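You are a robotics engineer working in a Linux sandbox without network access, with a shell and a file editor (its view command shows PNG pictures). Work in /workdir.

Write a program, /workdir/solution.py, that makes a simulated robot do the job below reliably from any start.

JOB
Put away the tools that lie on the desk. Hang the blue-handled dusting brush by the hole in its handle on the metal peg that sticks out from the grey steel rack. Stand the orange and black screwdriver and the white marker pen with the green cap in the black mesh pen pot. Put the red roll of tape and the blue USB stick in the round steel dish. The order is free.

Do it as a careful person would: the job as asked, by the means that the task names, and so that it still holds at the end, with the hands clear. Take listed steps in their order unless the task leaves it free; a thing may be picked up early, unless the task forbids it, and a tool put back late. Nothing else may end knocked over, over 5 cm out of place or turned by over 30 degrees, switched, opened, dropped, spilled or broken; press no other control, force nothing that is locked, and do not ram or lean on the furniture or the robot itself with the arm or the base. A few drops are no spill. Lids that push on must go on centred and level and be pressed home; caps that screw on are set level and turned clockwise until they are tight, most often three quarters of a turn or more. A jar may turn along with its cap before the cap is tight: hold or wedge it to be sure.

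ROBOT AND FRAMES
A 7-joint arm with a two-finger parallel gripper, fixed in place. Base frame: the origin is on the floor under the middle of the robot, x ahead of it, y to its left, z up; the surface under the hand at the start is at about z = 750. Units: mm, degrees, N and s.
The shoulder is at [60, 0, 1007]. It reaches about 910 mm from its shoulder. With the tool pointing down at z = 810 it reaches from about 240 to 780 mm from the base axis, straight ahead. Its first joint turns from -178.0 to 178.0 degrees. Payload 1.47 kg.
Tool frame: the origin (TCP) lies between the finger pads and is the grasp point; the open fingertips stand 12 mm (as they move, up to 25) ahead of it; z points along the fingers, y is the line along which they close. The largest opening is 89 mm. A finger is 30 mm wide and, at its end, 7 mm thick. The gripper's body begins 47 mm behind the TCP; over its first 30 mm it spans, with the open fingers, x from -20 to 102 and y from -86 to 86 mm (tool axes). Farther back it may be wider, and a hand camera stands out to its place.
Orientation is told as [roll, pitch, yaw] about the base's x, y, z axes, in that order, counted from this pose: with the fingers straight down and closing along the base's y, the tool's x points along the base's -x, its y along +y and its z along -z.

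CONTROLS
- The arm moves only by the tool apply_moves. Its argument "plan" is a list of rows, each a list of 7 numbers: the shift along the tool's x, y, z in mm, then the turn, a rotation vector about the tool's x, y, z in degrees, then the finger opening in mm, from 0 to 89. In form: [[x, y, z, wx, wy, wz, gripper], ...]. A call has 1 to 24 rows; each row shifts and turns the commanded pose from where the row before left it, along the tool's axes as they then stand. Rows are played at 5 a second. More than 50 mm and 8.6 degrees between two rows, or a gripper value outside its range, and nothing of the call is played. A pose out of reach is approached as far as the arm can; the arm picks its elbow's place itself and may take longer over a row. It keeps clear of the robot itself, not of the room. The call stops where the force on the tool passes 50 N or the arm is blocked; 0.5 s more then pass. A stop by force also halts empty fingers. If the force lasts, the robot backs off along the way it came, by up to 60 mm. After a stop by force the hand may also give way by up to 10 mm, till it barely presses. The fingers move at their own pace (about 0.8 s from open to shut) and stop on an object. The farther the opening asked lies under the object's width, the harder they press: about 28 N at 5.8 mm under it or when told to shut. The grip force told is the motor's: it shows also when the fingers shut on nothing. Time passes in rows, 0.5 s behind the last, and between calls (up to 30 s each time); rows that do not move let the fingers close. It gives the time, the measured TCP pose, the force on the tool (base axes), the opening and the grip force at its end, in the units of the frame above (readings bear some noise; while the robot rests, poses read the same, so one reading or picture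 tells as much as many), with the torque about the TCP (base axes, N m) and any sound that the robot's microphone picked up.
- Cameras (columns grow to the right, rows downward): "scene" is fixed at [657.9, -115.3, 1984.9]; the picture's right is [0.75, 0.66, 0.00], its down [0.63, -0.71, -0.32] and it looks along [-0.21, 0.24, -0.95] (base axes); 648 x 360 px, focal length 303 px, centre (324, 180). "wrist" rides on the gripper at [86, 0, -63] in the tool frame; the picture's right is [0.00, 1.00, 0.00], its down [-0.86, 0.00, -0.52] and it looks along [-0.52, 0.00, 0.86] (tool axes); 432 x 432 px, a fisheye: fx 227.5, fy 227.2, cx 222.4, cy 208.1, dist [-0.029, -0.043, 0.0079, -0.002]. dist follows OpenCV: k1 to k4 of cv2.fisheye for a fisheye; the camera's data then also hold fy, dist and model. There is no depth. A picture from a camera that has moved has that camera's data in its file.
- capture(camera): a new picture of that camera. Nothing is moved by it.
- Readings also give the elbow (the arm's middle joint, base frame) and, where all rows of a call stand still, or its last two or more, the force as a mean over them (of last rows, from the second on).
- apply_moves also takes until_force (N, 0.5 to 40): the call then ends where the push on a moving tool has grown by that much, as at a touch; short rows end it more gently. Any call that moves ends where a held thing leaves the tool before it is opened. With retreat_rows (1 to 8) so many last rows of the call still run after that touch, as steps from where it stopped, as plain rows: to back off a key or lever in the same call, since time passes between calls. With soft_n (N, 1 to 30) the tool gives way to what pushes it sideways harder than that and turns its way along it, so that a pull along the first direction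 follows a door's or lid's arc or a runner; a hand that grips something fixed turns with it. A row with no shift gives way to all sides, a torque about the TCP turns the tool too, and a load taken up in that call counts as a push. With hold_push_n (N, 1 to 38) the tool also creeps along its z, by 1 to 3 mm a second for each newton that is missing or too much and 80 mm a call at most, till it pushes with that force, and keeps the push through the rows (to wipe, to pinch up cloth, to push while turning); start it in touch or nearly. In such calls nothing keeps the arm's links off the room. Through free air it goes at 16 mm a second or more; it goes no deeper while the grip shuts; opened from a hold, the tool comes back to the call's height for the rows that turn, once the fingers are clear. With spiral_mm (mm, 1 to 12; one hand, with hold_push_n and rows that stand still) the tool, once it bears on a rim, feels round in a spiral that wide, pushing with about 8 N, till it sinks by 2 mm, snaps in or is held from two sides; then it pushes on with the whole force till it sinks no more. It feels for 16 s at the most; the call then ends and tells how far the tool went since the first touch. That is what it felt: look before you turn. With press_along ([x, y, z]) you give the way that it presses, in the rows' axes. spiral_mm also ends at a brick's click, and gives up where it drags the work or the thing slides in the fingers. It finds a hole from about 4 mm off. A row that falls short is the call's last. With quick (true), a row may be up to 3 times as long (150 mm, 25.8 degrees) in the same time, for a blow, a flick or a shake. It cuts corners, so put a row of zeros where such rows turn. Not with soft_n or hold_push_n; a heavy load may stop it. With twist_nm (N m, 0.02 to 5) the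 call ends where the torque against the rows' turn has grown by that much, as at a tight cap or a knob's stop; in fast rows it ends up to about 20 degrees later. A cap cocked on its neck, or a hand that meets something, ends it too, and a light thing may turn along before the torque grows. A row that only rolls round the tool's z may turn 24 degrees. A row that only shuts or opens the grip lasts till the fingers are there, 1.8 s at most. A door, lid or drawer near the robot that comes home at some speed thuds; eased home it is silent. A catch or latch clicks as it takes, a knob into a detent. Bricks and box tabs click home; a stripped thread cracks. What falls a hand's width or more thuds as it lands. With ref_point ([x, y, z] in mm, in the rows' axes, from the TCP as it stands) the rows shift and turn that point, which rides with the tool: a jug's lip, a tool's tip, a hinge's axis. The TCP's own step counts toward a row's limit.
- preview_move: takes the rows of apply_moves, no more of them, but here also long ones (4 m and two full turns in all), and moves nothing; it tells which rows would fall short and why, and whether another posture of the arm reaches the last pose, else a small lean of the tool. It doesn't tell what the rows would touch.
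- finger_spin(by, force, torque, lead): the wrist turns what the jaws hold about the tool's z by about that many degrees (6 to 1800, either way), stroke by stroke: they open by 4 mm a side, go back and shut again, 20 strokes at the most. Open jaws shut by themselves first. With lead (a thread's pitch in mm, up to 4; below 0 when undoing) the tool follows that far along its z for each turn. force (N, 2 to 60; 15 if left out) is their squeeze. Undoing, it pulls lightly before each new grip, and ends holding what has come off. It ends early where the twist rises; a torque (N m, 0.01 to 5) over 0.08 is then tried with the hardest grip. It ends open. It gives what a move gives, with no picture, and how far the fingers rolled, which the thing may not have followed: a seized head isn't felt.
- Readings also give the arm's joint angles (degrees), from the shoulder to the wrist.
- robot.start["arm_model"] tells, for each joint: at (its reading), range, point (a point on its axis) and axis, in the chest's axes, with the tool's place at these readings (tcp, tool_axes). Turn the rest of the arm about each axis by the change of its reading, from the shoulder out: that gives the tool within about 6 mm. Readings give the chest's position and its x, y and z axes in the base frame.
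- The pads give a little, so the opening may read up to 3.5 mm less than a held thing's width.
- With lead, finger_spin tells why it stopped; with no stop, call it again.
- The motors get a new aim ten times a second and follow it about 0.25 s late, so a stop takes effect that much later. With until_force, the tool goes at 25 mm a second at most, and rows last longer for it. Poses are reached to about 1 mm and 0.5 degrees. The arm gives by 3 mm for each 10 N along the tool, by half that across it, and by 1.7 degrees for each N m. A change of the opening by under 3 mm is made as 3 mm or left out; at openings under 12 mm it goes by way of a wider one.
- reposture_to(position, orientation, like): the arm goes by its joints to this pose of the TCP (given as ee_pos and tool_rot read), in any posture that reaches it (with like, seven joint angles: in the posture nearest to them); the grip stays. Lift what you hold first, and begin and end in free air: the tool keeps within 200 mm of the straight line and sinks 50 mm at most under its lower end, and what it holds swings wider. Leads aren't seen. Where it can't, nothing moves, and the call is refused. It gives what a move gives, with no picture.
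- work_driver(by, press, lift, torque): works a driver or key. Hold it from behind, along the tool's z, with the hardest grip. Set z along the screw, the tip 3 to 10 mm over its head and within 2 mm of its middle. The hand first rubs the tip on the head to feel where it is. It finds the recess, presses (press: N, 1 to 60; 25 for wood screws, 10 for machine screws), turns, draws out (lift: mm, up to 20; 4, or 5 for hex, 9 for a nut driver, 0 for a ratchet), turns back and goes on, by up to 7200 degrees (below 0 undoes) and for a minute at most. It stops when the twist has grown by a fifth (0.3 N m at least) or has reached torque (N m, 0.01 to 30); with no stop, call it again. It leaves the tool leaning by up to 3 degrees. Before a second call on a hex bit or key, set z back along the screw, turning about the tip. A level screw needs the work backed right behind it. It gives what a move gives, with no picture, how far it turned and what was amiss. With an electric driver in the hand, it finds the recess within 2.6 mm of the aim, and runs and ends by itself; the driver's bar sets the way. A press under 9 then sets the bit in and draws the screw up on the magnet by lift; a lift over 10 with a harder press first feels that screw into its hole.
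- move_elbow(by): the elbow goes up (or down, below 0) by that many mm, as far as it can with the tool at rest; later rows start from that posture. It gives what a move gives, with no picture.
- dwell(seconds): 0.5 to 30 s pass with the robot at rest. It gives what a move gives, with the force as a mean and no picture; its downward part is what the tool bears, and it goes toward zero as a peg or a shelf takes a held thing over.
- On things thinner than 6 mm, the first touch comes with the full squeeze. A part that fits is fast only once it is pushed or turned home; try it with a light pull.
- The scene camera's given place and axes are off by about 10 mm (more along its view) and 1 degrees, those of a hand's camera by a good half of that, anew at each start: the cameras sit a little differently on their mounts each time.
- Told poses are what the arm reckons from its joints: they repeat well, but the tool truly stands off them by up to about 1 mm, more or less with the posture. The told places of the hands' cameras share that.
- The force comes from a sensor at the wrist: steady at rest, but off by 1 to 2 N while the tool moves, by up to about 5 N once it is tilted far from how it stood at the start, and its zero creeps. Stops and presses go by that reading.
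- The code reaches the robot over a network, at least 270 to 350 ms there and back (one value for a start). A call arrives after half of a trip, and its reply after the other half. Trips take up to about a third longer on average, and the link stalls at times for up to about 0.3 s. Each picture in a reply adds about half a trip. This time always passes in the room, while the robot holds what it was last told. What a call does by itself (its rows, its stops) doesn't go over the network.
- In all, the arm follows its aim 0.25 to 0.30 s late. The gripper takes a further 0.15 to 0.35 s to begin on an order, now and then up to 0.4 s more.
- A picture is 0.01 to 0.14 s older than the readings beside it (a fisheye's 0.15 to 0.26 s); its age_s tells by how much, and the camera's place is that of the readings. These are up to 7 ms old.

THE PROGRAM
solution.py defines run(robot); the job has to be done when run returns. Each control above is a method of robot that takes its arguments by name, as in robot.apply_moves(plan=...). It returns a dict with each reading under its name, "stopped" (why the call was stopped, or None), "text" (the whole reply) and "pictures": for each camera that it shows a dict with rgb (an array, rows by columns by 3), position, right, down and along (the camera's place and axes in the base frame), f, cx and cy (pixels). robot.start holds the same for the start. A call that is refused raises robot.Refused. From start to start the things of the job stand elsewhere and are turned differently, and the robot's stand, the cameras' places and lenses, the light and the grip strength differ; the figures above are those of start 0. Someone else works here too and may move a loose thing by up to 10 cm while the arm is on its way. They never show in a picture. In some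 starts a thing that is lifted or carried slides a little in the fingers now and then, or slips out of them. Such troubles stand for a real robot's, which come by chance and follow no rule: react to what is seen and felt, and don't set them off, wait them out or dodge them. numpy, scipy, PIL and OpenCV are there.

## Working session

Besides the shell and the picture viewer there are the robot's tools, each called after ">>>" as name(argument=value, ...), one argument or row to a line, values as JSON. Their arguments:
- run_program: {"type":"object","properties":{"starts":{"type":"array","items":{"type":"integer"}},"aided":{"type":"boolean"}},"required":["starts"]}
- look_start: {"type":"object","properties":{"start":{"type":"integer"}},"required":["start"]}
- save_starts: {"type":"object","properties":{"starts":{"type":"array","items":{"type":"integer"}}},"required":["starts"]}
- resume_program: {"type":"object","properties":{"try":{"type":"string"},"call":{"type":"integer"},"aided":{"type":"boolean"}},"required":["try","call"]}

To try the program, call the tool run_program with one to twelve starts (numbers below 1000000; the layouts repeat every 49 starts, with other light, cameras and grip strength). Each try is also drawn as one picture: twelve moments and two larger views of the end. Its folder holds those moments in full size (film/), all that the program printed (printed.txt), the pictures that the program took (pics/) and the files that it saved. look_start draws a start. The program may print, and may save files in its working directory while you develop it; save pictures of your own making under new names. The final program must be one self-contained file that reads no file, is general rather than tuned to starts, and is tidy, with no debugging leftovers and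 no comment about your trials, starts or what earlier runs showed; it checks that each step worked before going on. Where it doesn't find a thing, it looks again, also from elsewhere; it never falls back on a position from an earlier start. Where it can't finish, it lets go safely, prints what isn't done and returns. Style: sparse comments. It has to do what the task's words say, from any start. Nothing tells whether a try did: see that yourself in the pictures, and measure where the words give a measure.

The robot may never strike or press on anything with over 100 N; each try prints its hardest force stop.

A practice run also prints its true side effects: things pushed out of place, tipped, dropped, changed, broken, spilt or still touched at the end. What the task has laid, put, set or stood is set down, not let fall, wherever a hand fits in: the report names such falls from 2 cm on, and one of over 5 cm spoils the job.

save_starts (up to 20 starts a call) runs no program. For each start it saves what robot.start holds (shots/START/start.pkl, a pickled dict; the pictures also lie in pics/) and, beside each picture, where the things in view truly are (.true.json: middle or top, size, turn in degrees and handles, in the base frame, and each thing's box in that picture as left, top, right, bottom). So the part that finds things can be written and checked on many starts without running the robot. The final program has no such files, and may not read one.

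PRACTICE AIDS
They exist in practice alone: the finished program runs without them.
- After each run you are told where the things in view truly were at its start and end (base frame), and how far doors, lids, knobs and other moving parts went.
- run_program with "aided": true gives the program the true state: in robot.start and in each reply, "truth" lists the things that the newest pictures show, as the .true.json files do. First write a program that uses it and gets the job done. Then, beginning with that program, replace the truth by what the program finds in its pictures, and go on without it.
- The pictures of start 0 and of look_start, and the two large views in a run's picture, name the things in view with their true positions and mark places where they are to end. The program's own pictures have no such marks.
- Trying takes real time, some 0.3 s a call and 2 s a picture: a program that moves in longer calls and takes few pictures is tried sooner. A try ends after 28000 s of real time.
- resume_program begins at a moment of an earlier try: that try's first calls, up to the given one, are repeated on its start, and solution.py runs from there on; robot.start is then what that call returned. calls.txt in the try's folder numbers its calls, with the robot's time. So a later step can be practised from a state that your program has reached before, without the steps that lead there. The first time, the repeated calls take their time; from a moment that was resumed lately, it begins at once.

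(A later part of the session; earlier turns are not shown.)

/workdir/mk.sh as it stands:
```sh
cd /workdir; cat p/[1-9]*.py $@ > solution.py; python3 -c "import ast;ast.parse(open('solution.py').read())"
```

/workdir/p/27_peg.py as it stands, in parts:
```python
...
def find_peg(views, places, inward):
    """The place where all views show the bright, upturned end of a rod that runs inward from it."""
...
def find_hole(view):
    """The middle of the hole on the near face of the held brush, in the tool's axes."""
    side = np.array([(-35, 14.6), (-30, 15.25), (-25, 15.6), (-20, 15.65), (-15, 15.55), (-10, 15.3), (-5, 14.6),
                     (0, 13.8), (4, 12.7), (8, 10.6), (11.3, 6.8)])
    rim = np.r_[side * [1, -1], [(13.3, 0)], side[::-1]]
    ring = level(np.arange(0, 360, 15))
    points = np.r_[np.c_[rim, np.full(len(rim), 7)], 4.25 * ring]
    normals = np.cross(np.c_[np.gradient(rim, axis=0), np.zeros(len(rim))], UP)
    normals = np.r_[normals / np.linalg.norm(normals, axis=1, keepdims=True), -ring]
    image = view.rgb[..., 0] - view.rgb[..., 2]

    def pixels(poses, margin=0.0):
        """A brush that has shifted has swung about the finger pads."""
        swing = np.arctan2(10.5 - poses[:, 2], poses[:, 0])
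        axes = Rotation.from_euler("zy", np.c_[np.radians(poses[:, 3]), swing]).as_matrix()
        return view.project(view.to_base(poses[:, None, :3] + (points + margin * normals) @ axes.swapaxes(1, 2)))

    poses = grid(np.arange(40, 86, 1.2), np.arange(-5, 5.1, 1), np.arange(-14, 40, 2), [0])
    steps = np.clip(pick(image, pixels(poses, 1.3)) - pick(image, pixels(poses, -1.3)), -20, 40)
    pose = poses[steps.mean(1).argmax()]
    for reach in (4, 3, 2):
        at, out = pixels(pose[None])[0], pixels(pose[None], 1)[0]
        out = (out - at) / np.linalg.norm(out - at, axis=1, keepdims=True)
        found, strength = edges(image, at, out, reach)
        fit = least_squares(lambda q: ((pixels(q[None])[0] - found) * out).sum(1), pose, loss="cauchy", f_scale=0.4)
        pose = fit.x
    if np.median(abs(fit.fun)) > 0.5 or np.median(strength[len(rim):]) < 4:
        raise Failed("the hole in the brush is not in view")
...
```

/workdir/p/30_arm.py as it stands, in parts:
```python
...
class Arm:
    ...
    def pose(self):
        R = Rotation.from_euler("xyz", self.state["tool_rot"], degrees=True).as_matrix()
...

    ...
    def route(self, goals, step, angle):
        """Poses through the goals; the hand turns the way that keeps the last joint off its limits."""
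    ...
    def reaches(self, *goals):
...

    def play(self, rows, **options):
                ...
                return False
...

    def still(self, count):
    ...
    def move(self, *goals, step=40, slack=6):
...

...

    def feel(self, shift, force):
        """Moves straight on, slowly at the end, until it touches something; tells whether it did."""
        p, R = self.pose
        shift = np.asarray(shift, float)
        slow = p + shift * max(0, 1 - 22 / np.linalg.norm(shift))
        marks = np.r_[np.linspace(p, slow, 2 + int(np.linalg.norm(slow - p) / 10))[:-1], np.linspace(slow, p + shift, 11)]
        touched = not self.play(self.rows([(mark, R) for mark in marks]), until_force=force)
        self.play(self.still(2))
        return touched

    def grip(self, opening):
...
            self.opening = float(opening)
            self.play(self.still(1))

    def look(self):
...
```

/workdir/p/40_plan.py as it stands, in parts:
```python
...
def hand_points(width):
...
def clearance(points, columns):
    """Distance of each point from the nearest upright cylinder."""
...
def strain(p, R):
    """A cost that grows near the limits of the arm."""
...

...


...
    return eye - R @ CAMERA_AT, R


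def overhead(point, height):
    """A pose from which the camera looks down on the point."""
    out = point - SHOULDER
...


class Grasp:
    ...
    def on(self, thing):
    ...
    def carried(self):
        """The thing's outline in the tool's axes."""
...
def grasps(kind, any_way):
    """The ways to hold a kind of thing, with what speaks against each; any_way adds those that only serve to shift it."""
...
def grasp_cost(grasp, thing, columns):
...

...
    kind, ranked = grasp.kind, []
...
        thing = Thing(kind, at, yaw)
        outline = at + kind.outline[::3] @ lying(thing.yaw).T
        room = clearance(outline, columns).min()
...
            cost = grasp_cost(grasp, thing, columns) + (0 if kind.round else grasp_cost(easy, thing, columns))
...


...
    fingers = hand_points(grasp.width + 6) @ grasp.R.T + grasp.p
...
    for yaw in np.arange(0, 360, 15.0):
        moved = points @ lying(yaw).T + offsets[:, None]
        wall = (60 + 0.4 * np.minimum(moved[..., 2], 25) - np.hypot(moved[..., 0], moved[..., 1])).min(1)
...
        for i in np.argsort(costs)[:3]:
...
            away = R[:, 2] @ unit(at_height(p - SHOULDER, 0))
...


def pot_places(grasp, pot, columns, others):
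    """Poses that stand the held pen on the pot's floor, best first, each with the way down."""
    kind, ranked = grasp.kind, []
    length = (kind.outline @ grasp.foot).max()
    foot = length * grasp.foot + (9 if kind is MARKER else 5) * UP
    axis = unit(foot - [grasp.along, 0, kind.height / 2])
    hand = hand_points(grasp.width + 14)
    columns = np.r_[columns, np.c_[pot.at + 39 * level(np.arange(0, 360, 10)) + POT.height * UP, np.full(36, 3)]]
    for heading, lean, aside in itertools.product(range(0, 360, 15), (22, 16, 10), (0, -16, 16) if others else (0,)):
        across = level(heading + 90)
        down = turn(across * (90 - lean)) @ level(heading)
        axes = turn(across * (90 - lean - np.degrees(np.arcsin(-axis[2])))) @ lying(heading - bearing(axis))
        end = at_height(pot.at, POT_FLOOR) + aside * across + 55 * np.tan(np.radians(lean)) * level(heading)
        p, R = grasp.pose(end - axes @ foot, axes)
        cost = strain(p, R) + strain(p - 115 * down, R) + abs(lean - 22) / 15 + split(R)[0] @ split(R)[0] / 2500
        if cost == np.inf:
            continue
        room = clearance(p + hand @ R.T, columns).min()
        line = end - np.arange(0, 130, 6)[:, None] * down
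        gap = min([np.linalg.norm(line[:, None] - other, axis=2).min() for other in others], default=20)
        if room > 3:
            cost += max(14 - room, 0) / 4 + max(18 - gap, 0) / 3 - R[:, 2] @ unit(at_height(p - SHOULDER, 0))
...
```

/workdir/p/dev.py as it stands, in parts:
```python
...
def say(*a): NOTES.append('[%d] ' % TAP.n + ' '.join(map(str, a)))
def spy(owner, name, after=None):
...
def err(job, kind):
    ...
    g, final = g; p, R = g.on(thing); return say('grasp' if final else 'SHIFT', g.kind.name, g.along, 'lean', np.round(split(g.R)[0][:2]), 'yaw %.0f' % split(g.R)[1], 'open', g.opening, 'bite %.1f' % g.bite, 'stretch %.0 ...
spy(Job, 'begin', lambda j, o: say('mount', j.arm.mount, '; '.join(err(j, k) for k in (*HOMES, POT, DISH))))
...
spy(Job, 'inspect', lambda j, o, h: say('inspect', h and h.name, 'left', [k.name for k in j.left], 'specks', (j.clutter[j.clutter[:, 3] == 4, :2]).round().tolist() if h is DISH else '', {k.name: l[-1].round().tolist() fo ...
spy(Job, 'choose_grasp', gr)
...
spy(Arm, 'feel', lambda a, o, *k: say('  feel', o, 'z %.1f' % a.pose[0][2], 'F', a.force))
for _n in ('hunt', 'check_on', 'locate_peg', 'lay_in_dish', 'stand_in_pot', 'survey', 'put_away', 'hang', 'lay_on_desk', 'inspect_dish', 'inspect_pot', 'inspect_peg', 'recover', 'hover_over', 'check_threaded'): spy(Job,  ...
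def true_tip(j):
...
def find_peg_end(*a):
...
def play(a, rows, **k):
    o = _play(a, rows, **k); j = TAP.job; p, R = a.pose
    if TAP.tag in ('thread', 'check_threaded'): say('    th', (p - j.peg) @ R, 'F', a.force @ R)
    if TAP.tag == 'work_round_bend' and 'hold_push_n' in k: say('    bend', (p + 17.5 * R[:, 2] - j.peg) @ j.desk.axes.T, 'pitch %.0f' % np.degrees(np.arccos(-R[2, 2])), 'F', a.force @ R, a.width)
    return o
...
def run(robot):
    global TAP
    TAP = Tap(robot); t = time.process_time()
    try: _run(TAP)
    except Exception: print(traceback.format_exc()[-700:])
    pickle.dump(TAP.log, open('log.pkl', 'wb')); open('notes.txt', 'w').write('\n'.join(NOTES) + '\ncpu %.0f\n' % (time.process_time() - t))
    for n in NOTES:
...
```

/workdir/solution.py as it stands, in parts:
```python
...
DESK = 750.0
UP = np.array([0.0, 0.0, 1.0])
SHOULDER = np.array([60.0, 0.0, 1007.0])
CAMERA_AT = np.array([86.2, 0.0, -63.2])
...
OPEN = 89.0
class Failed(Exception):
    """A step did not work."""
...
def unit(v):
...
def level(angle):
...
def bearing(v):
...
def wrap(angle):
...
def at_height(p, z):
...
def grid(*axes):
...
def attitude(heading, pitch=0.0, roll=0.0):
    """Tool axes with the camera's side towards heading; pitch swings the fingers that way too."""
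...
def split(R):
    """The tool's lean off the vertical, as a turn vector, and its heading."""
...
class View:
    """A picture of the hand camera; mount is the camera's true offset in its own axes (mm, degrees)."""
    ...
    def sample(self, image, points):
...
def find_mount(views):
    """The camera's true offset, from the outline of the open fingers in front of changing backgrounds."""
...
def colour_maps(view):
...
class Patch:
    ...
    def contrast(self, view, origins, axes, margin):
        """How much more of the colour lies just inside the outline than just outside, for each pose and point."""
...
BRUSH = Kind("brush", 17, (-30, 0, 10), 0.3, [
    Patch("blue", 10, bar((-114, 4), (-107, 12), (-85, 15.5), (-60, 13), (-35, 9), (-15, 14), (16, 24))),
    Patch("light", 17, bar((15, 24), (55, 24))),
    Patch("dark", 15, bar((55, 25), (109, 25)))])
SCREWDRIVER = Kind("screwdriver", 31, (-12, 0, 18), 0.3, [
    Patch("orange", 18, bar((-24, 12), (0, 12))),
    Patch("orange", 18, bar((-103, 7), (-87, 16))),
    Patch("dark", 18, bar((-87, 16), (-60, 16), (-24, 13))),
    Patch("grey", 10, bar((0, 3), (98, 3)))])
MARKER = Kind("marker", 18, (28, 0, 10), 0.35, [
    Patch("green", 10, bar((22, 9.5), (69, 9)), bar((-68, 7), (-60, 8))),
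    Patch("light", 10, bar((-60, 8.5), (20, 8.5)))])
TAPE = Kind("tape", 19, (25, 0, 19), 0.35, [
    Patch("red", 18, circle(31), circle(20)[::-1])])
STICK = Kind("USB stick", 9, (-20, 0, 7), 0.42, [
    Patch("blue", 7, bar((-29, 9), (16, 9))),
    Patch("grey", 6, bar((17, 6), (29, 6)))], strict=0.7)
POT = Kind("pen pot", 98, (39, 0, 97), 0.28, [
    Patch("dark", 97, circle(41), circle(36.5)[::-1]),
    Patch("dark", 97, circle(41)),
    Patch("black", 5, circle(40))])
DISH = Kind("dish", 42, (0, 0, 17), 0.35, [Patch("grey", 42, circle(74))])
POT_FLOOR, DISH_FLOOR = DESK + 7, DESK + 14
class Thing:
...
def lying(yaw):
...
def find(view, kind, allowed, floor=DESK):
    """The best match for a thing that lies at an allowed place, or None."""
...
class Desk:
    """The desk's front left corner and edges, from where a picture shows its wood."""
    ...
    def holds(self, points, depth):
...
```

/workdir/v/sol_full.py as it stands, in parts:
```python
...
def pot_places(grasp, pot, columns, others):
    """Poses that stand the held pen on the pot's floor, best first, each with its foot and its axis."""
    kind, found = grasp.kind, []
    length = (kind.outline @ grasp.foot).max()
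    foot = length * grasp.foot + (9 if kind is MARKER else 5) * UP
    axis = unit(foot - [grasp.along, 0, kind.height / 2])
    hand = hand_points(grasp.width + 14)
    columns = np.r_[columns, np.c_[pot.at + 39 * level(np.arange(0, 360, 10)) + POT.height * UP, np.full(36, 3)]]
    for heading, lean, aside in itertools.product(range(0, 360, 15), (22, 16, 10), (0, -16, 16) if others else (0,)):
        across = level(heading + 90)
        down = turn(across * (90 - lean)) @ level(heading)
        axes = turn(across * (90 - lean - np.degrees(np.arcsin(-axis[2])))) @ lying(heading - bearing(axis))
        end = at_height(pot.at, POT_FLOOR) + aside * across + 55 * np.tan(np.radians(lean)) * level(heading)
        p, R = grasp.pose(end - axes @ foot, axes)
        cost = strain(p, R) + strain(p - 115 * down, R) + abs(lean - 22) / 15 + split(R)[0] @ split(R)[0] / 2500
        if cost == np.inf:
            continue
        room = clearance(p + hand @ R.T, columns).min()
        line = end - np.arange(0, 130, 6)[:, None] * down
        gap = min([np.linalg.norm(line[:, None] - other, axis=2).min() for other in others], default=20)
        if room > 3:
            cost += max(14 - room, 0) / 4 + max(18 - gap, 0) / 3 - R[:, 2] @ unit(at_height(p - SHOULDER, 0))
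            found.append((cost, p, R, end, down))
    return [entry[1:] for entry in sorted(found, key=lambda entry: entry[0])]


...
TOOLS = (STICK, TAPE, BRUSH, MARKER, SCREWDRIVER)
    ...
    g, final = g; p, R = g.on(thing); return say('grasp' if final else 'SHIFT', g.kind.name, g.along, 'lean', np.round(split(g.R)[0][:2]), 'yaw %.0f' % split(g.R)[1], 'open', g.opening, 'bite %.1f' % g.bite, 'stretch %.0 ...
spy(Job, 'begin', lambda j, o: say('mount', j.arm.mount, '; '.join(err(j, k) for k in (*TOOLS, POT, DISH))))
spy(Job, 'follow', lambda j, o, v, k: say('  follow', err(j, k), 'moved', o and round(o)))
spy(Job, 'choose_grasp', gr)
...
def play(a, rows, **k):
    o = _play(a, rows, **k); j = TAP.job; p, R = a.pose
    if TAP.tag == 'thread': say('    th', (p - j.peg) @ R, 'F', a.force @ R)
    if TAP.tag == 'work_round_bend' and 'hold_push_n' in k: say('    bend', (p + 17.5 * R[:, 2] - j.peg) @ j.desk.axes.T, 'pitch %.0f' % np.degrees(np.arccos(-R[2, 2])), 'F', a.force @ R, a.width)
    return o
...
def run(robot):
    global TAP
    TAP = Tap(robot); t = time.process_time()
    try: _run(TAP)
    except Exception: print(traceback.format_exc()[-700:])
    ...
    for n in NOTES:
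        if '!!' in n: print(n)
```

```bash
cd /workdir && cat > p/28_check.py <<'EOF'


def hangs(view, tip, desk):
    """Whether the picture shows the brush's handle hanging from the peg with that tip."""
    plumb = np.c_[-UP, desk.axes[0], -desk.axes[1]]

    def fit(poses):
        axes = plumb @ Rotation.from_euler("zy", poses[:, 3:] * [1, -1], degrees=True).as_matrix()
        holes = tip + poses[:, :3] @ desk.axes
        return BRUSH.patches[0].contrast(view, holes + axes @ [102, 0, -9], axes, 3).mean(-1)

    return fit(grid((-4, 0, 4), np.arange(5, 76, 5), (-20, -14, -8), np.arange(-15, 16, 3), np.arange(0, 46, 5))).max() > 0.45


def coloured(views, kind, places):
    """Those of the places at which all views show the thing's main colour."""
    return places[np.min([view.sample(colour_maps(view)[kind.patches[0].colour], places) for view in views], 0) > 0.6]


def find_specks(view, centre):
    """Small bright parts on the dish's floor."""
    floor = centre + grid(np.arange(-36, 37), np.arange(-36, 37), [8]).reshape(73, 73, 3)
    light = cv2.GaussianBlur(np.log(view.rgb.mean(2) + 10), (0, 0), 1.6)
    around = [view.sample(light, floor + a) + view.sample(light, floor - a) for a in 6 * level(np.arange(0, 180, 22.5))]
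    rise = view.sample(light, floor) - np.max(around, 0) / 2
    # the spun floor glints at its middle and at its edge
    rise *= abs(np.linalg.norm(floor - centre, axis=2) - 25) < 10
    return floor[(rise > 0.02) & (rise == ndimage.maximum_filter(rise, 25))]
EOF
cat > p/50_job.py <<'EOF'


# ---------------------------------------------------------------- the job

HOMES = {TAPE: DISH, STICK: DISH, BRUSH: None, MARKER: POT, SCREWDRIVER: POT}
NOTHING = np.zeros((0, 4))
MAX_TRIES = 3


class Job:
    def __init__(self, robot):
        self.arm = Arm(robot)
        self.troubles = (Failed, robot.Refused)
        self.desk = self.peg = self.held = self.source = None
        self.things, self.left = {}, list(HOMES)
        # what lies in the dish and stands in the pot, counted from their middles
        self.clutter, self.pens = NOTHING, {}

    # ---- what stands in the way

    def pen_lines(self):
        return {kind: self.things[POT].at + line for kind, line in self.pens.items() if POT in self.things}

    def columns(self, *but):
        rows = [thing.columns() for kind, thing in self.things.items() if kind not in but]
        rows += [np.c_[line + 5 * UP, np.full(len(line), kind.height / 2)] for kind, line in self.pen_lines().items()]
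        return np.concatenate(rows + [NOTHING])

    def travel(self, goal, slack=6):
        """Up, across and down to the goal; a long way is flown higher than the pot, wherever that stands."""
        arm = self.arm
        (p, R), (p1, R1) = arm.pose, goal
        points = np.r_[hand_points(arm.width), self.held.carried() if self.held else np.zeros((0, 3))]
        lowest = DESK + (40 if np.hypot(*(p1 - p)[:2]) < 60 else POT.height + 15)
        columns = self.columns()
        for z in np.arange(DESK + 50, DESK + 480, 15):
            goals = [(at_height(p, max(p[2], z)), R), (at_height(p1, max(p1[2], z)), R1)]
            swept = np.concatenate([q + points @ S.T for q, S in arm.route(goals, 25, 12) if q[2] > z - 1])
            if swept[:, 2].min() > lowest and clearance(swept, columns).min() > 16:
                break
        arm.move(*goals, goal, slack=slack)

    # ---- looking

    def look_from(self, pose):
        self.travel(pose, slack=40)
        return self.arm.look()

    def search(self, views, kind, near=None):
        """The best match on the desk in any of the views, away from the other things."""
        taken = [self.things[home].columns() * [1, 1, 1, 0.9] for home in (DISH, POT) if home in self.things]
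        taken = self.columns(kind) * [1, 1, 1, 0.7] if kind is STICK else NOTHING
        if kind in HOMES and DISH in self.things:
            taken = np.r_[taken, self.things[DISH].columns()]

        def allowed(points):
            free = self.desk.holds(points, 390 if kind in HOMES else 520) & (clearance(points, taken) > 0)
            return free if near is None else free & (np.linalg.norm(points - near, axis=1) < 125 + kind.reach)

        return max(filter(None, [find(view, kind, allowed) for view in views]), key=lambda t: t.score, default=None)

    def begin(self):
        arm = self.arm
        views = [View(arm.state["pictures"]["wrist"], arm.width, arm.mount)]
        p, R = arm.pose
        for swing in (45, -45, 90, None):
            try:
                self.desk = Desk(views[-1])
                break
            except Failed:
                if swing is None:
                    raise
                arm.move((p, attitude(split(R)[1] + swing, 20)), slack=40)
                views.append(arm.look())
        above = self.desk.at((300, 80, p[2]))
        arm.move((above, attitude(bearing(above - SHOULDER), 20)), slack=40)
        arm.state = arm.robot.move_elbow(by=300)
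        survey = self.survey()
        arm.mount[:] = find_mount(survey + views)
        self.take_stock(survey, (DISH, POT, BRUSH, SCREWDRIVER, MARKER, TAPE, STICK))

    def survey(self):
        self.arm.grip(OPEN)
        return [self.look_from(overhead(self.desk.at((along, inward, DESK)), 350))
                for along, inward in ((580, 130), (360, 150), (140, 190))]

    def take_stock(self, views, kinds):
        for kind in kinds:
            self.things.pop(kind, None)
        for kind in kinds:
            thing = self.search(views, kind)
            if thing:
                self.things[kind] = thing

    def hunt(self, kind):
        """Looks for a missing thing from other places."""
        for along, inward in ((90, 60), (120, 260), (330, 280), (330, 60), (540, 60), (560, 250), (720, 120)):
            goal = overhead(self.desk.at((along, inward, DESK)), 330)
            if strain(*goal) < np.inf:
                thing = self.search([self.look_from(goal)], kind)
                if thing:
                    self.things[kind] = thing
                    return
        raise Failed(f"the {kind.name} is nowhere to be seen")

    def follow(self, view, kind):
        """Takes the thing's place from the picture; tells how far it has moved, or None if it is not seen."""
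        old = self.things[kind]
        new = self.search([view], kind, old.at)
        if new is None:
            return None
        self.things[kind] = new
        return np.linalg.norm(new.at - old.at) + abs(wrap(new.yaw - old.yaw))

    def check_on(self, kind, height, sides):
        """A fresh look at the pot or the dish, from the first of these sides that shows it."""
        for _ in range(2):
            for aside in sides if kind in self.things else ():
                at = self.things[kind].at
                view = self.look_from(overhead(at + aside * level(bearing(at - SHOULDER) + 90), height))
                moved = self.follow(view, kind)
                if moved is not None and moved < 25:
                    return view
            self.hunt(kind)
        raise Failed(f"the {kind.name} does not stay in view")

    def locate_peg(self):
        middle = self.desk.at((-80, 220, 0))
        places = self.desk.at(grid(np.arange(-220, 20, 3), np.arange(120, 330, 3), np.arange(980, 1230, 3)))
        for stations in (((130, 60, 1250), (110, 30, 1330), (60, 50, 1290)),
                         ((170, 110, 1300), (90, 0, 1260), (20, 30, 1310))):
            views = [self.look_from(camera_pose(eye, bearing(middle - eye), 58)) for eye in self.desk.at(stations)]
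            tip, score = find_peg(views, places, self.desk.axes[1])
            if score > 0.35:
                self.peg = tip + 3 * (UP - self.desk.axes[1])
                return
        raise Failed("the peg is nowhere to be seen")

    # ---- checking

    def inspect_dish(self):
        view = self.check_on(DISH, 230, (0, 30, -30))
        centre = at_height(self.things[DISH].at, DISH_FLOOR)
        floor = grid(np.arange(-63, 64, 3), np.arange(-63, 64, 3), [0])
        floor = centre + floor[np.linalg.norm(floor, axis=1) < 63]
        seen = {kind: coloured([view], kind, floor + kind.height * UP) for kind in (TAPE, STICK)}
        seen = {kind: points for kind, points in seen.items() if len(points) > 25}
        specks = find_specks(view, centre)
        points = np.concatenate([specks, *seen.values()]) - self.things[DISH].at
        self.clutter = np.c_[points, np.where(np.arange(len(points)) < len(specks), 4, 3)]
        return list(seen)

    def inspect_pot(self):
        views = [self.check_on(POT, 380, sides) for sides in ((60, 90, 30), (-60, -90, -30))]
        pot = self.things[POT].at
        above = pot + grid(np.arange(-90, 91, 3), np.arange(-90, 91, 3), np.arange(POT.height + 10, 205, 3))
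        self.pens = {}
        for kind in (MARKER, SCREWDRIVER):
            points = coloured(views, kind, above) - pot
            if len(points) > 20 and not self.search(views, kind, pot):
                top = np.median(points[points[:, 2] > points[:, 2].max() - 25], 0)
                foot = at_height(-28 * unit(top[:2]), POT_FLOOR - DESK)
                self.pens[kind] = foot + np.arange(0, np.ptp(kind.outline[:, 0]), 6)[:, None] * unit(top - foot)
        return list(self.pens)

    def inspect_peg(self):
        if self.peg is None:
            self.locate_peg()
        for heading in self.desk.heading + np.array([25, 45]):
            view = self.look_from(camera_pose(self.peg - 230 * level(heading) + 60 * UP, heading, 62))
            if hangs(view, self.peg, self.desk):
                return [BRUSH]
        return []

    def inspect(self, home):
        """Looks which tools are in the dish, in the pot or on the peg, and notes what is left to do."""
        self.arm.grip(OPEN)
        there = {DISH: self.inspect_dish, POT: self.inspect_pot, None: self.inspect_peg}[home]()
        self.left = [kind for kind in HOMES if (kind not in there if HOMES[kind] is home else kind in self.left)]

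    # ---- taking and putting down

    def can_place(self, grasp):
        home = HOMES[grasp.kind]
        if home is DISH:
            return bool(dish_places(grasp, self.things[DISH], NOTHING))
        return home is None or bool(pot_places(grasp, self.things[POT], self.columns(grasp.kind, POT), []))

    def choose_grasp(self, thing):
        """The best grasp, and whether the thing can be put away with it or has to be shifted first."""
        columns = self.columns(thing.kind)
        for any_way in (False, True):
            ranked = [(cost + grasp_cost(grasp, thing, columns), grasp) for cost, grasp in grasps(thing.kind, any_way)]
            for grasp in best_first(ranked)[:25]:
                p, R = grasp.on(thing)
                if (any_way or self.can_place(grasp)) and self.arm.reaches((p + 90 * UP, R), (p, R)):
                    return grasp, not any_way
        raise Failed(f"there is no way to take the {thing.kind.name}")

    def hover_over(self, kind):
        """Comes to rest over the thing, following it and its neighbours until they stay where they were seen."""
        self.arm.grip(OPEN)
        moved = np.inf
        for _ in range(6):
            if moved is None or kind not in self.things:
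                self.hunt(kind)
            if moved is None or moved > 12:
                grasp, final = self.choose_grasp(self.things[kind])
            p, R = grasp.on(self.things[kind])
            self.travel((p + 90 * UP, R))
            view = self.arm.look()
            moved = self.follow(view, kind)
            for other, thing in list(self.things.items()):
                if other is not kind and np.linalg.norm(thing.at - p) < 220 + other.reach:
                    if (self.follow(view, other) or 0) < 20:
                        self.things[other] = thing
                    elif moved is not None:
                        moved = np.inf
            if moved is not None and moved <= 12:
                return grasp, final
        raise Failed(f"the {kind.name} does not stay in view")

    def take(self, kind):
        arm = self.arm
        grasp, final = self.hover_over(kind)
        p, R = grasp.on(self.things[kind])
        arm.grip(grasp.opening)
        arm.move((p + 90 * UP, R), (p + 45 * UP, R))
        arm.feel(p - arm.pose[0], 5)
        if arm.pose[0][2] > p[2] + 3.5:
            raise Failed(f"something is under the fingers at the {kind.name}")
        arm.grip(0)
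        if abs(arm.width - grasp.width) > 6:
            raise Failed(f"the {kind.name} is not between the fingers")
        self.held, self.source = grasp, self.things.pop(kind)
        arm.move((p + 40 * UP, R), step=15)
        self.check_hold()
        return final

    def lay_on_desk(self):
        """Puts the held thing on a free spot from which it is easy to take."""
        arm, grasp = self.arm, self.held
        for thing in desk_places(grasp, self.source, self.desk, self.columns())[:15] + [self.source]:
            p, R = grasp.on(thing)
            if arm.reaches((p + 45 * UP, R), (p, R)):
                break
        self.travel((p + 45 * UP, R))
        arm.feel(-52 * UP, 3.5)
        self.let_go(10)
        self.things[grasp.kind] = thing
        arm.move((p + 60 * UP, R), step=15)

    def holding(self):
        return self.held is not None and self.arm.width > self.held.width - 10

    def check_hold(self):
        if not self.holding():
            raise Failed(f"the {self.held.kind.name} has slipped out")

    def let_go(self, spare=7):
        self.arm.grip(min(self.arm.width + spare, OPEN))
        self.held = None

    def lay_in_dish(self):
        arm, kind = self.arm, self.held.kind
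        self.check_on(DISH, 290, (65, -65, 0))
        dish = self.things[DISH]
        for p, R in dish_places(self.held, dish, self.clutter + [*dish.at, 0])[:12]:
            if arm.reaches((p + 50 * UP, R), (p, R)):
                break
        else:
            raise Failed("the dish is out of reach")
        self.travel((p + 48 * UP, R))
        self.check_hold()
        arm.feel(-54 * UP, 3.5)
        if arm.pose[0][2] > p[2] + 22:
            raise Failed(f"the {kind.name} does not reach the dish's floor")
        self.let_go()
        arm.move((p + 60 * UP, R), step=15)

    def stand_in_pot(self):
        arm, kind = self.arm, self.held.kind
        self.check_on(POT, 370, (65, -65, 0))
        others = list(self.pen_lines().values())
        for p, R, down in pot_places(self.held, self.things[POT], self.columns(POT), others)[:20]:
            if arm.reaches((p - 120 * down, R), (p, R)):
                break
        else:
            raise Failed("the pot is out of reach")
        self.travel((p - 120 * down, R))
        self.check_hold()
        arm.feel(132 * down, 4)
        if arm.pose[0][2] > p[2] + 18:
            arm.move((p - 120 * down, R), step=15)
            raise Failed(f"the {kind.name} does not reach the pot's floor")
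        self.let_go(14)
        p = arm.pose[0] - 45 * R[:, 2]
        arm.move((p, R), (at_height(p, max(p[2], DESK + 270)), R), step=20, slack=40)

    # ---- the brush

    def aim_at_peg(self, R):
        """Measures the hole and the peg's end from both sides of the handle; gives the hole in the tool's axes."""
        arm = self.arm
        hole, views = np.array([61.0, 0, 10]), []
        for aside in (34, -34):
            p = self.peg - R @ (hole + [0, aside, 34])
            if not views:
                self.travel((p - 90 * self.desk.axes[1], R), slack=40)
            arm.move((p, R))
            views.append(arm.look())
            self.check_hold()
            hole = find_hole(views[-1])
        tip, score = find_peg_end(views, self.peg)
        if score < 3:
            raise Failed("the peg's end is not in view")
        self.peg = tip
        return hole

    def thread(self, R, hole):
        """Feeds the hole over the peg's end in small steps, giving way to what pushes sideways."""
        arm = self.arm
        flush = self.peg - R @ hole
        arm.move((flush - 34 * R[:, 2], R), (flush - 19 * R[:, 2], R), step=12)
        arm.move((flush - 18 * R[:, 2], R))
        rest, blocked = arm.force, 0
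        for _ in range(60):
            push, depth = (arm.force - rest) @ R, (arm.pose[0] - flush) @ R[:, 2]
            aside = np.hypot(*push[:2])
            give = push[:2] * min(0.2, 0.6 / aside) if aside > 0.5 else (0, 0)
            stuck = push[2] < -1.3
            if depth > (1 if stuck else 4):
                return
            blocked += stuck
            if blocked > 12:
                break
            arm.nudge(*give, -1.5 if stuck else 1.5)
            self.check_hold()
        raise Failed("the hole does not go over the peg")

    def check_threaded(self):
        """A peg in the hole holds the brush back on both sides."""
        arm = self.arm
        pushes = []
        for step in (2.5, -5, 2.5):
            arm.nudge(0, step, 0)
            pushes.append(arm.force @ arm.pose[1][:, 1])
        self.check_hold()
        if pushes[1] - pushes[0] < 2.5:
            raise Failed("the peg is not in the hole")

    def work_round_bend(self):
        """The hole fits closely, so it is rocked to and fro while the hand pushes it on to the level part."""
        arm, inward = self.arm, self.desk.axes[1]
        bend = self.peg + 13 * (inward - UP)
        for way in (1, -1) * 24:
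            p, R = arm.pose
            pads = p + 17.5 * R[:, 2]
            if (pads - self.peg) @ inward > 16:
                return
            slope = np.degrees(np.arctan2(bend[2] - pads[2], (bend - pads) @ inward))
            swing = min(min(slope - 2, 72) - np.degrees(np.arccos(-R[2, 2])), 8)
            if swing > 1.5:
                arm.play([[0, 0, 0, 0, swing, 0, 0]] + arm.still(1), ref_point=[0, 0, 17.5])
                p, R = arm.pose
            rocking = [[0, 0, 0, 0, 0, angle * way, 0] for angle in (4.5, 4.5, -4.5, -4.5)]
            arm.play(rocking, ref_point=((bend - p) @ R).tolist(), hold_push_n=20)
            self.check_hold()

    def hang(self):
        arm = self.arm
        R = attitude(self.desk.heading, 46)
        try:
            self.thread(R, self.aim_at_peg(R))
            self.check_threaded()
            self.work_round_bend()
            self.let_go(36)
        finally:
            p, R = arm.pose
            if np.linalg.norm(p - self.peg) < 130:
                p = p - 45 * R[:, 2]
                clear = p + [130, -25, 90] @ self.desk.axes, attitude(self.desk.heading, 45)
                arm.move((p, R), clear, step=15, slack=60)

    # ---- the whole

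    def put_away(self, kind):
        home = HOMES[kind]
        if home is None and self.peg is None:
            self.locate_peg()
        if home is DISH and not len(self.clutter):
            self.inspect(DISH)
        if home is POT and POT not in self.things:
            self.hunt(POT)
        if not self.take(kind):
            self.lay_on_desk()
            if not self.take(kind):
                raise Failed(f"the {kind.name} cannot be held in the right way")
        {DISH: self.lay_in_dish, POT: self.stand_in_pot, None: self.hang}[home]()
        self.inspect(home)
        if kind in self.left:
            raise Failed(f"the {kind.name} is not in its place")

    def empty_hand(self):
        self.arm.play(self.arm.still(2))
        if self.holding():
            self.lay_on_desk()
        else:
            self.let_go(12)

    def recover(self, kind):
        """Empties the hand and looks where things have got to."""
        self.empty_hand()
        views = self.survey()
        for home in (DISH, POT):
            self.things.update({home: thing for thing in [self.search(views, home)] if thing})
        self.take_stock(views, self.left)
        if kind not in self.things:
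            self.inspect(HOMES[kind])

    def attempt(self, step, *arguments):
        try:
            step(*arguments)
            return True
        except self.troubles as trouble:
            print("Trouble:", trouble)
            return False

    def work(self):
        tries = dict.fromkeys(HOMES, 0)

        def open_tools():
            return [kind for kind in self.left if tries[kind] < MAX_TRIES]

        while open_tools():
            while open_tools():
                kind = min(open_tools(), key=lambda kind: tries[kind] // 2)
                tries[kind] += 1
                if not self.attempt(self.put_away, kind):
                    self.attempt(self.recover, kind)
            for home in (POT, None, DISH):
                self.attempt(self.inspect, home)


def run(robot):
    job = Job(robot)
    if job.attempt(job.begin):
        job.work()
    if job.held:
        job.attempt(job.empty_hand)
    if job.left:
        print("Not put away:", ", ".join(kind.name for kind in job.left))
EOF
python3 - <<'EOF'
s=open('p/50_job.py').read()
s=s.replace("        taken = [self.things[home].columns() * [1, 1, 1, 0.9] for home in (DISH, POT) if home in self.things]\n","")
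open('p/50_job.py','w').write(s)
a=open('p/30_arm.py').read()
a=a.replace('''    def feel(self, shift, force):''','''    def nudge(self, x, y, z):
        self.play([[float(x), float(y), float(z), 0, 0, 0, self.opening]] + self.still(2))

    def feel(self, shift, force):''')
a=a.replace('''    def grip(self, opening):
        self.opening = float(opening)
        self.play(self.still(1))''','''    def grip(self, opening):
        if opening != self.opening:
            self.opening = float(opening)
            self.play(self.still(1))''')
open('p/30_arm.py','w').write(a)
p=open('p/40_plan.py').read()
p=p.replace('''def overhead(point, height):
    """A pose from which the camera looks down on the point."""
    out = point - SHOULDER
    R = attitude(bearing(out), np.clip((np.hypot(*out[:2]) - 200) / 12, 10, 33))
    return at_height(point, DESK + height) - R @ CAMERA_AT, R
''','''def best_first(ranked):
    return [choice for cost, choice in sorted(ranked, key=lambda entry: entry[0]) if cost < np.inf]


def camera_pose(eye, heading, pitch):
    R = attitude(heading, pitch)
    return eye - R @ CAMERA_AT, R


def overhead(point, height):
    """A pose from which the camera looks down on the point."""
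    out = point - SHOULDER
    return camera_pose(at_height(point, DESK + height), bearing(out), np.clip((np.hypot(*out[:2]) - 200) / 12, 10, 33))
''')
old=p[p.index("def dish_places"):p.index("def pot_places")]
p=p.replace(old,'''def desk_places(grasp, source, desk, columns):
    """Free spots on the desk for the held thing from which it is easy to take again, best first."""
    kind, ranked = grasp.kind, []
    easy = best_first(grasps(kind, False))[0]
    spots = desk.at(grid(np.arange(90, 640, 35), np.arange(60, 220, 35), [DESK]))
    for at, yaw in itertools.product(spots, range(0, 360, 30)):
        thing = Thing(kind, at, yaw)
        outline = at + kind.outline[::3] @ lying(thing.yaw).T
        room = clearance(outline, columns).min()
        if room > 20 and desk.holds(outline - 35 * (desk.axes[0] + desk.axes[1]), 225).all():
            cost = grasp_cost(grasp, thing, columns) + (0 if kind.round else grasp_cost(easy, thing, columns))
            ranked.append((cost + np.linalg.norm(at - source.at) / 150 + max(50 - room, 0) / 15, thing))
    return best_first(ranked)


def dish_places(grasp, dish, clutter):
    """Poses that lay the held thing on the dish's floor, best first."""
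    centre, ranked = at_height(dish.at, DISH_FLOOR), []
    offsets = np.concatenate([radius * level(np.arange(0, 360, 10)) for radius in (14, 22, 26, 32, 37)])
    fingers = hand_points(grasp.width + 6) @ grasp.R.T + grasp.p
    points = np.r_[grasp.kind.outline[::2], fingers[fingers[:, 2] < 30]]
    for yaw in np.arange(0, 360, 15.0):
        moved = points @ lying(yaw).T + offsets[:, None]
        wall = (60 + 0.4 * np.minimum(moved[..., 2], 25) - np.hypot(moved[..., 0], moved[..., 1])).min(1)
        gaps = clearance(moved + centre, clutter)
        costs = np.maximum(3 - wall, 0) + (np.maximum(4 - gaps, 0).sum(1) + np.maximum(5 - gaps.min(1), 0)) / 6
        costs -= np.linalg.norm(offsets, axis=1) / 15
        for i in np.argsort(costs)[:3]:
            p, R = grasp.pose(centre + offsets[i], lying(yaw))
            away = R[:, 2] @ unit(at_height(p - SHOULDER, 0))
            ranked.append((costs[i] + strain(p + 50 * UP, R) - 4 * away, (p, R)))
    return best_first(ranked)


''')
p=p.replace("best first, each with its foot and its axis.","best first, each with the way down.")
p=p.replace("kind, found = grasp.kind, []","kind, ranked = grasp.kind, []")
p=p.replace('''            found.append((cost, p, R, end, down))
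    return [entry[1:] for entry in sorted(found, key=lambda entry: entry[0])]''','''            ranked.append((cost, (p, R, down)))
    return best_first(ranked)''')
open('p/40_plan.py','w').write(p)
g=open('p/27_peg.py').read()
g=g.replace("    return pose[:3]\n","    return pose[:3] + [1.3, 0, 0]\n")
open('p/27_peg.py','w').write(g)
d=open('p/dev.py').read()
d=d.replace("for k in (*TOOLS, POT, DISH)","for k in (*HOMES, POT, DISH)")
d=d.replace("'in_place', 'recover')","'inspect_dish', 'inspect_pot', 'inspect_peg', 'recover', 'hover_over', 'check_threaded')")
d=d.replace("spy(Job, 'follow', lambda j, o, v, k: say('  follow', err(j, k), 'moved', o and round(o)))","spy(Job, 'follow', lambda j, o, v, k: say('  follow', err(j, k), 'moved', o if o is None else round(o)))\nspy(Job, 'inspect', lambda j, o, h: say('inspect', h and h.name, 'left', [k.name for k in j.left], 'specks', (j.clutter[j.clutter[:, 3] == 4, :2]).round().tolist() if h is DISH else '', {k.name: l[-1].round().tolist() for k, l in j.pens.items()} if h is POT else ''))")
d=d.replace("if TAP.tag == 'thread':","if TAP.tag in ('thread', 'check_threaded'):")
d=d.replace("        if '!!' in n: print(n)","        if '!!' in n and 0: print(n)")
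open('p/dev.py','w').write(d)
EOF
./mk.sh p/dev.py; python3 -c "
exec(open('/workdir/solution.py').read())"; grep -n "hole\[\|pose\[:3\]" p/27_peg.py
```

```text
68:    return pose[:3] + [1.3, 0, 0]
```

>>> run_program(
  starts=[1,3],
  aided=true,
)

```text
start 1: the program ran to its end; ended at 585 s after 306 calls; force stops 0; side effects: none; picture: runs/026_start1/film.png
truly, at the start (base frame, mm): dusting brush middle [392.0, 111.0, 758.0], turned -66.0 degrees; rack peg top [332.0, 446.0, 1124.0], turned -45.0 degrees; cross screwdriver middle [576.0, -43.0, 765.0], turned -81.0 degrees; pen pot middle [624.0, 123.0, 799.0], turned -161.0 degrees; marker pen middle [715.0, -179.0, 759.0], turned -29.0 degrees; insulating tape middle [777.0, -102.0, 759.0], turned -88.0 degrees; steel parts dish middle [534.0, 371.0, 771.0], turned -45.0 degrees; usb stick middle [483.0, 236.0, 754.0], turned 90.0 degrees
truly, at the end (base frame, mm): dusting brush middle [305.0, 418.0, 1021.0], turned -135.0 degrees; rack peg top [332.0, 446.0, 1124.0], turned -45.0 degrees; cross screwdriver middle [629.0, 145.0, 840.0], turned -105.0 degrees; pen pot middle [624.0, 123.0, 799.0], turned -161.0 degrees; marker pen middle [641.0, 113.0, 821.0], turned 144.0 degrees; insulating tape middle [523.0, 350.0, 773.0], turned -20.0 degrees; steel parts dish middle [534.0, 371.0, 771.0], turned -45.0 degrees; usb stick middle [544.0, 408.0, 768.0], turned 0.0 degrees; case screw middle [527.0, 391.0, 768.0], turned -25.0 degrees; paper ball middle [548.0, 496.0, 768.0]; patch lead middle [667.0, 256.0, 753.0]; left patch plug middle [713.0, 303.0, 757.0], turned -45.0 degrees; microfibre cloth middle [768.0, 404.0, 751.0], its own corners [[660.0, 400.0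, 751.0], [769.0, 301.0, 751.0], [871.0, 407.0, 751.0], [762.0, 506.0, 751.0]], 100% lying open; desk lamp middle [682.0, 542.0, 978.0], turned -25.0 degrees; right patch plug middle [783.0, 232.0, 757.0], turned -45.0 degrees; desk lamp switch middle [755.0, 587.0, 772.0], slid to -0.0 (shut 0.0, open 2.0)
truly, parts that move: desk lamp switch slides from 0 (shut) to 2 (open) mm: -0 at the start, -0 to -0 on the way, -0 at the end; dock clone button slides from 0 (shut) to 2 (open) mm: -0 at the start, -0 to -0 on the way, -0 at the end; label print button slides from 0 (shut) to 2 (open) mm: -0 at the start, -0 to -0 on the way, -0 at the end; dock test button slides from 0 (shut) to 2 (open) mm: -0 at the start, -0 to -0 on the way, -0 at the end; cable test button slides from 0 (shut) to 2 (open) mm: -0 at the start, -0 to -0 on the way, -0 at the end; cable tester power switch slides from 0 (shut) to 12 (open) mm: 0 at the start, 0 to 0 on the way, 0 at the end
Trouble: the marker is not in its place
Trouble: the marker does not stay in view
Trouble: the arm fell short (stopped in row 7: the held thing left the tool; the commanded pose is now the measured one)

start 3: the program ran to its end; ended at 891 s after 463 calls; force stops 0; side effects: none; picture: runs/026_start3/film.png
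truly, at the start (base frame, mm): dusting brush middle [439.0, 154.0, 758.0], turned -43.0 degrees; rack peg top [403.0, 446.0, 1124.0], turned -45.0 degrees; cross screwdriver middle [640.0, -82.0, 765.0], turned 154.0 degrees; pen pot middle [704.0, 138.0, 799.0], turned -98.0 degrees; marker pen middle [733.0, -5.0, 759.0], turned 84.0 degrees; insulating tape middle [786.0, -152.0, 759.0], turned 54.0 degrees; steel parts dish middle [604.0, 371.0, 771.0], turned -45.0 degrees; usb stick middle [554.0, 238.0, 754.0], turned 103.0 degrees
truly, at the end (base frame, mm): dusting brush middle [374.0, 418.0, 1021.0], turned -140.0 degrees; rack peg top [403.0, 446.0, 1124.0], turned -45.0 degrees; cross screwdriver middle [718.0, 144.0, 844.0], turned -163.0 degrees; pen pot middle [703.0, 141.0, 799.0], turned -98.0 degrees; marker pen middle [700.0, 158.0, 819.0], turned -119.0 degrees; insulating tape middle [632.0, 369.0, 773.0], turned 54.0 degrees; steel parts dish middle [604.0, 371.0, 771.0], turned -45.0 degrees; usb stick middle [583.0, 401.0, 768.0], turned 45.0 degrees; case screw middle [600.0, 350.0, 768.0], turned 55.0 degrees; paper ball middle [619.0, 496.0, 768.0]; patch lead middle [738.0, 256.0, 753.0]; left patch plug middle [783.0, 303.0, 757.0], turned -45.0 degrees; microfibre cloth middle [838.0, 404.0, 751.0], its own corners [[731.0, 400.0, 751.0], [839.0, 301.0, 751.0], [942.0, 407.0, 751.0], [833.0, 506.0, 751.0]], 100% lying open; desk lamp middle [753.0, 542.0, 978.0], turned -25.0 degrees; right patch plug middle [854.0, 232.0, 757.0], turned -45.0 degrees; desk lamp switch middle [826.0, 587.0, 772.0], slid to -0.0 (shut 0.0, open 2.0)
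truly, parts that move: desk lamp switch slides from 0 (shut) to 2 (open) mm: -0 at the start, -0 to -0 on the way, -0 at the end; dock clone button slides from 0 (shut) to 2 (open) mm: -0 at the start, -0 to -0 on the way, -0 at the end; label print button slides from 0 (shut) to 2 (open) mm: -0 at the start, -0 to -0 on the way, -0 at the end; dock test button slides from 0 (shut) to 2 (open) mm: -0 at the start, -0 to -0 on the way, -0 at the end; cable tester power switch slides from 0 (shut) to 12 (open) mm: 0 at the start, 0 to 0 on the way, 0 at the end; cable test button slides from 0 (shut) to 2 (open) mm: -0 at the start, -0 to -0 on the way, -0 at the end; dock erase button slides from 0 (shut) to 2 (open) mm: -0 at the start, -0 to -0 on the way, -0 at the end
Trouble: the marker is not in its place
Trouble: the marker does not stay in view
Trouble: the screwdriver is not in its place
Trouble: the screwdriver is nowhere to be seen
Trouble: the marker does not stay in view
Trouble: the screwdriver is nowhere to be seen
Not put away: marker, screwdriver
```

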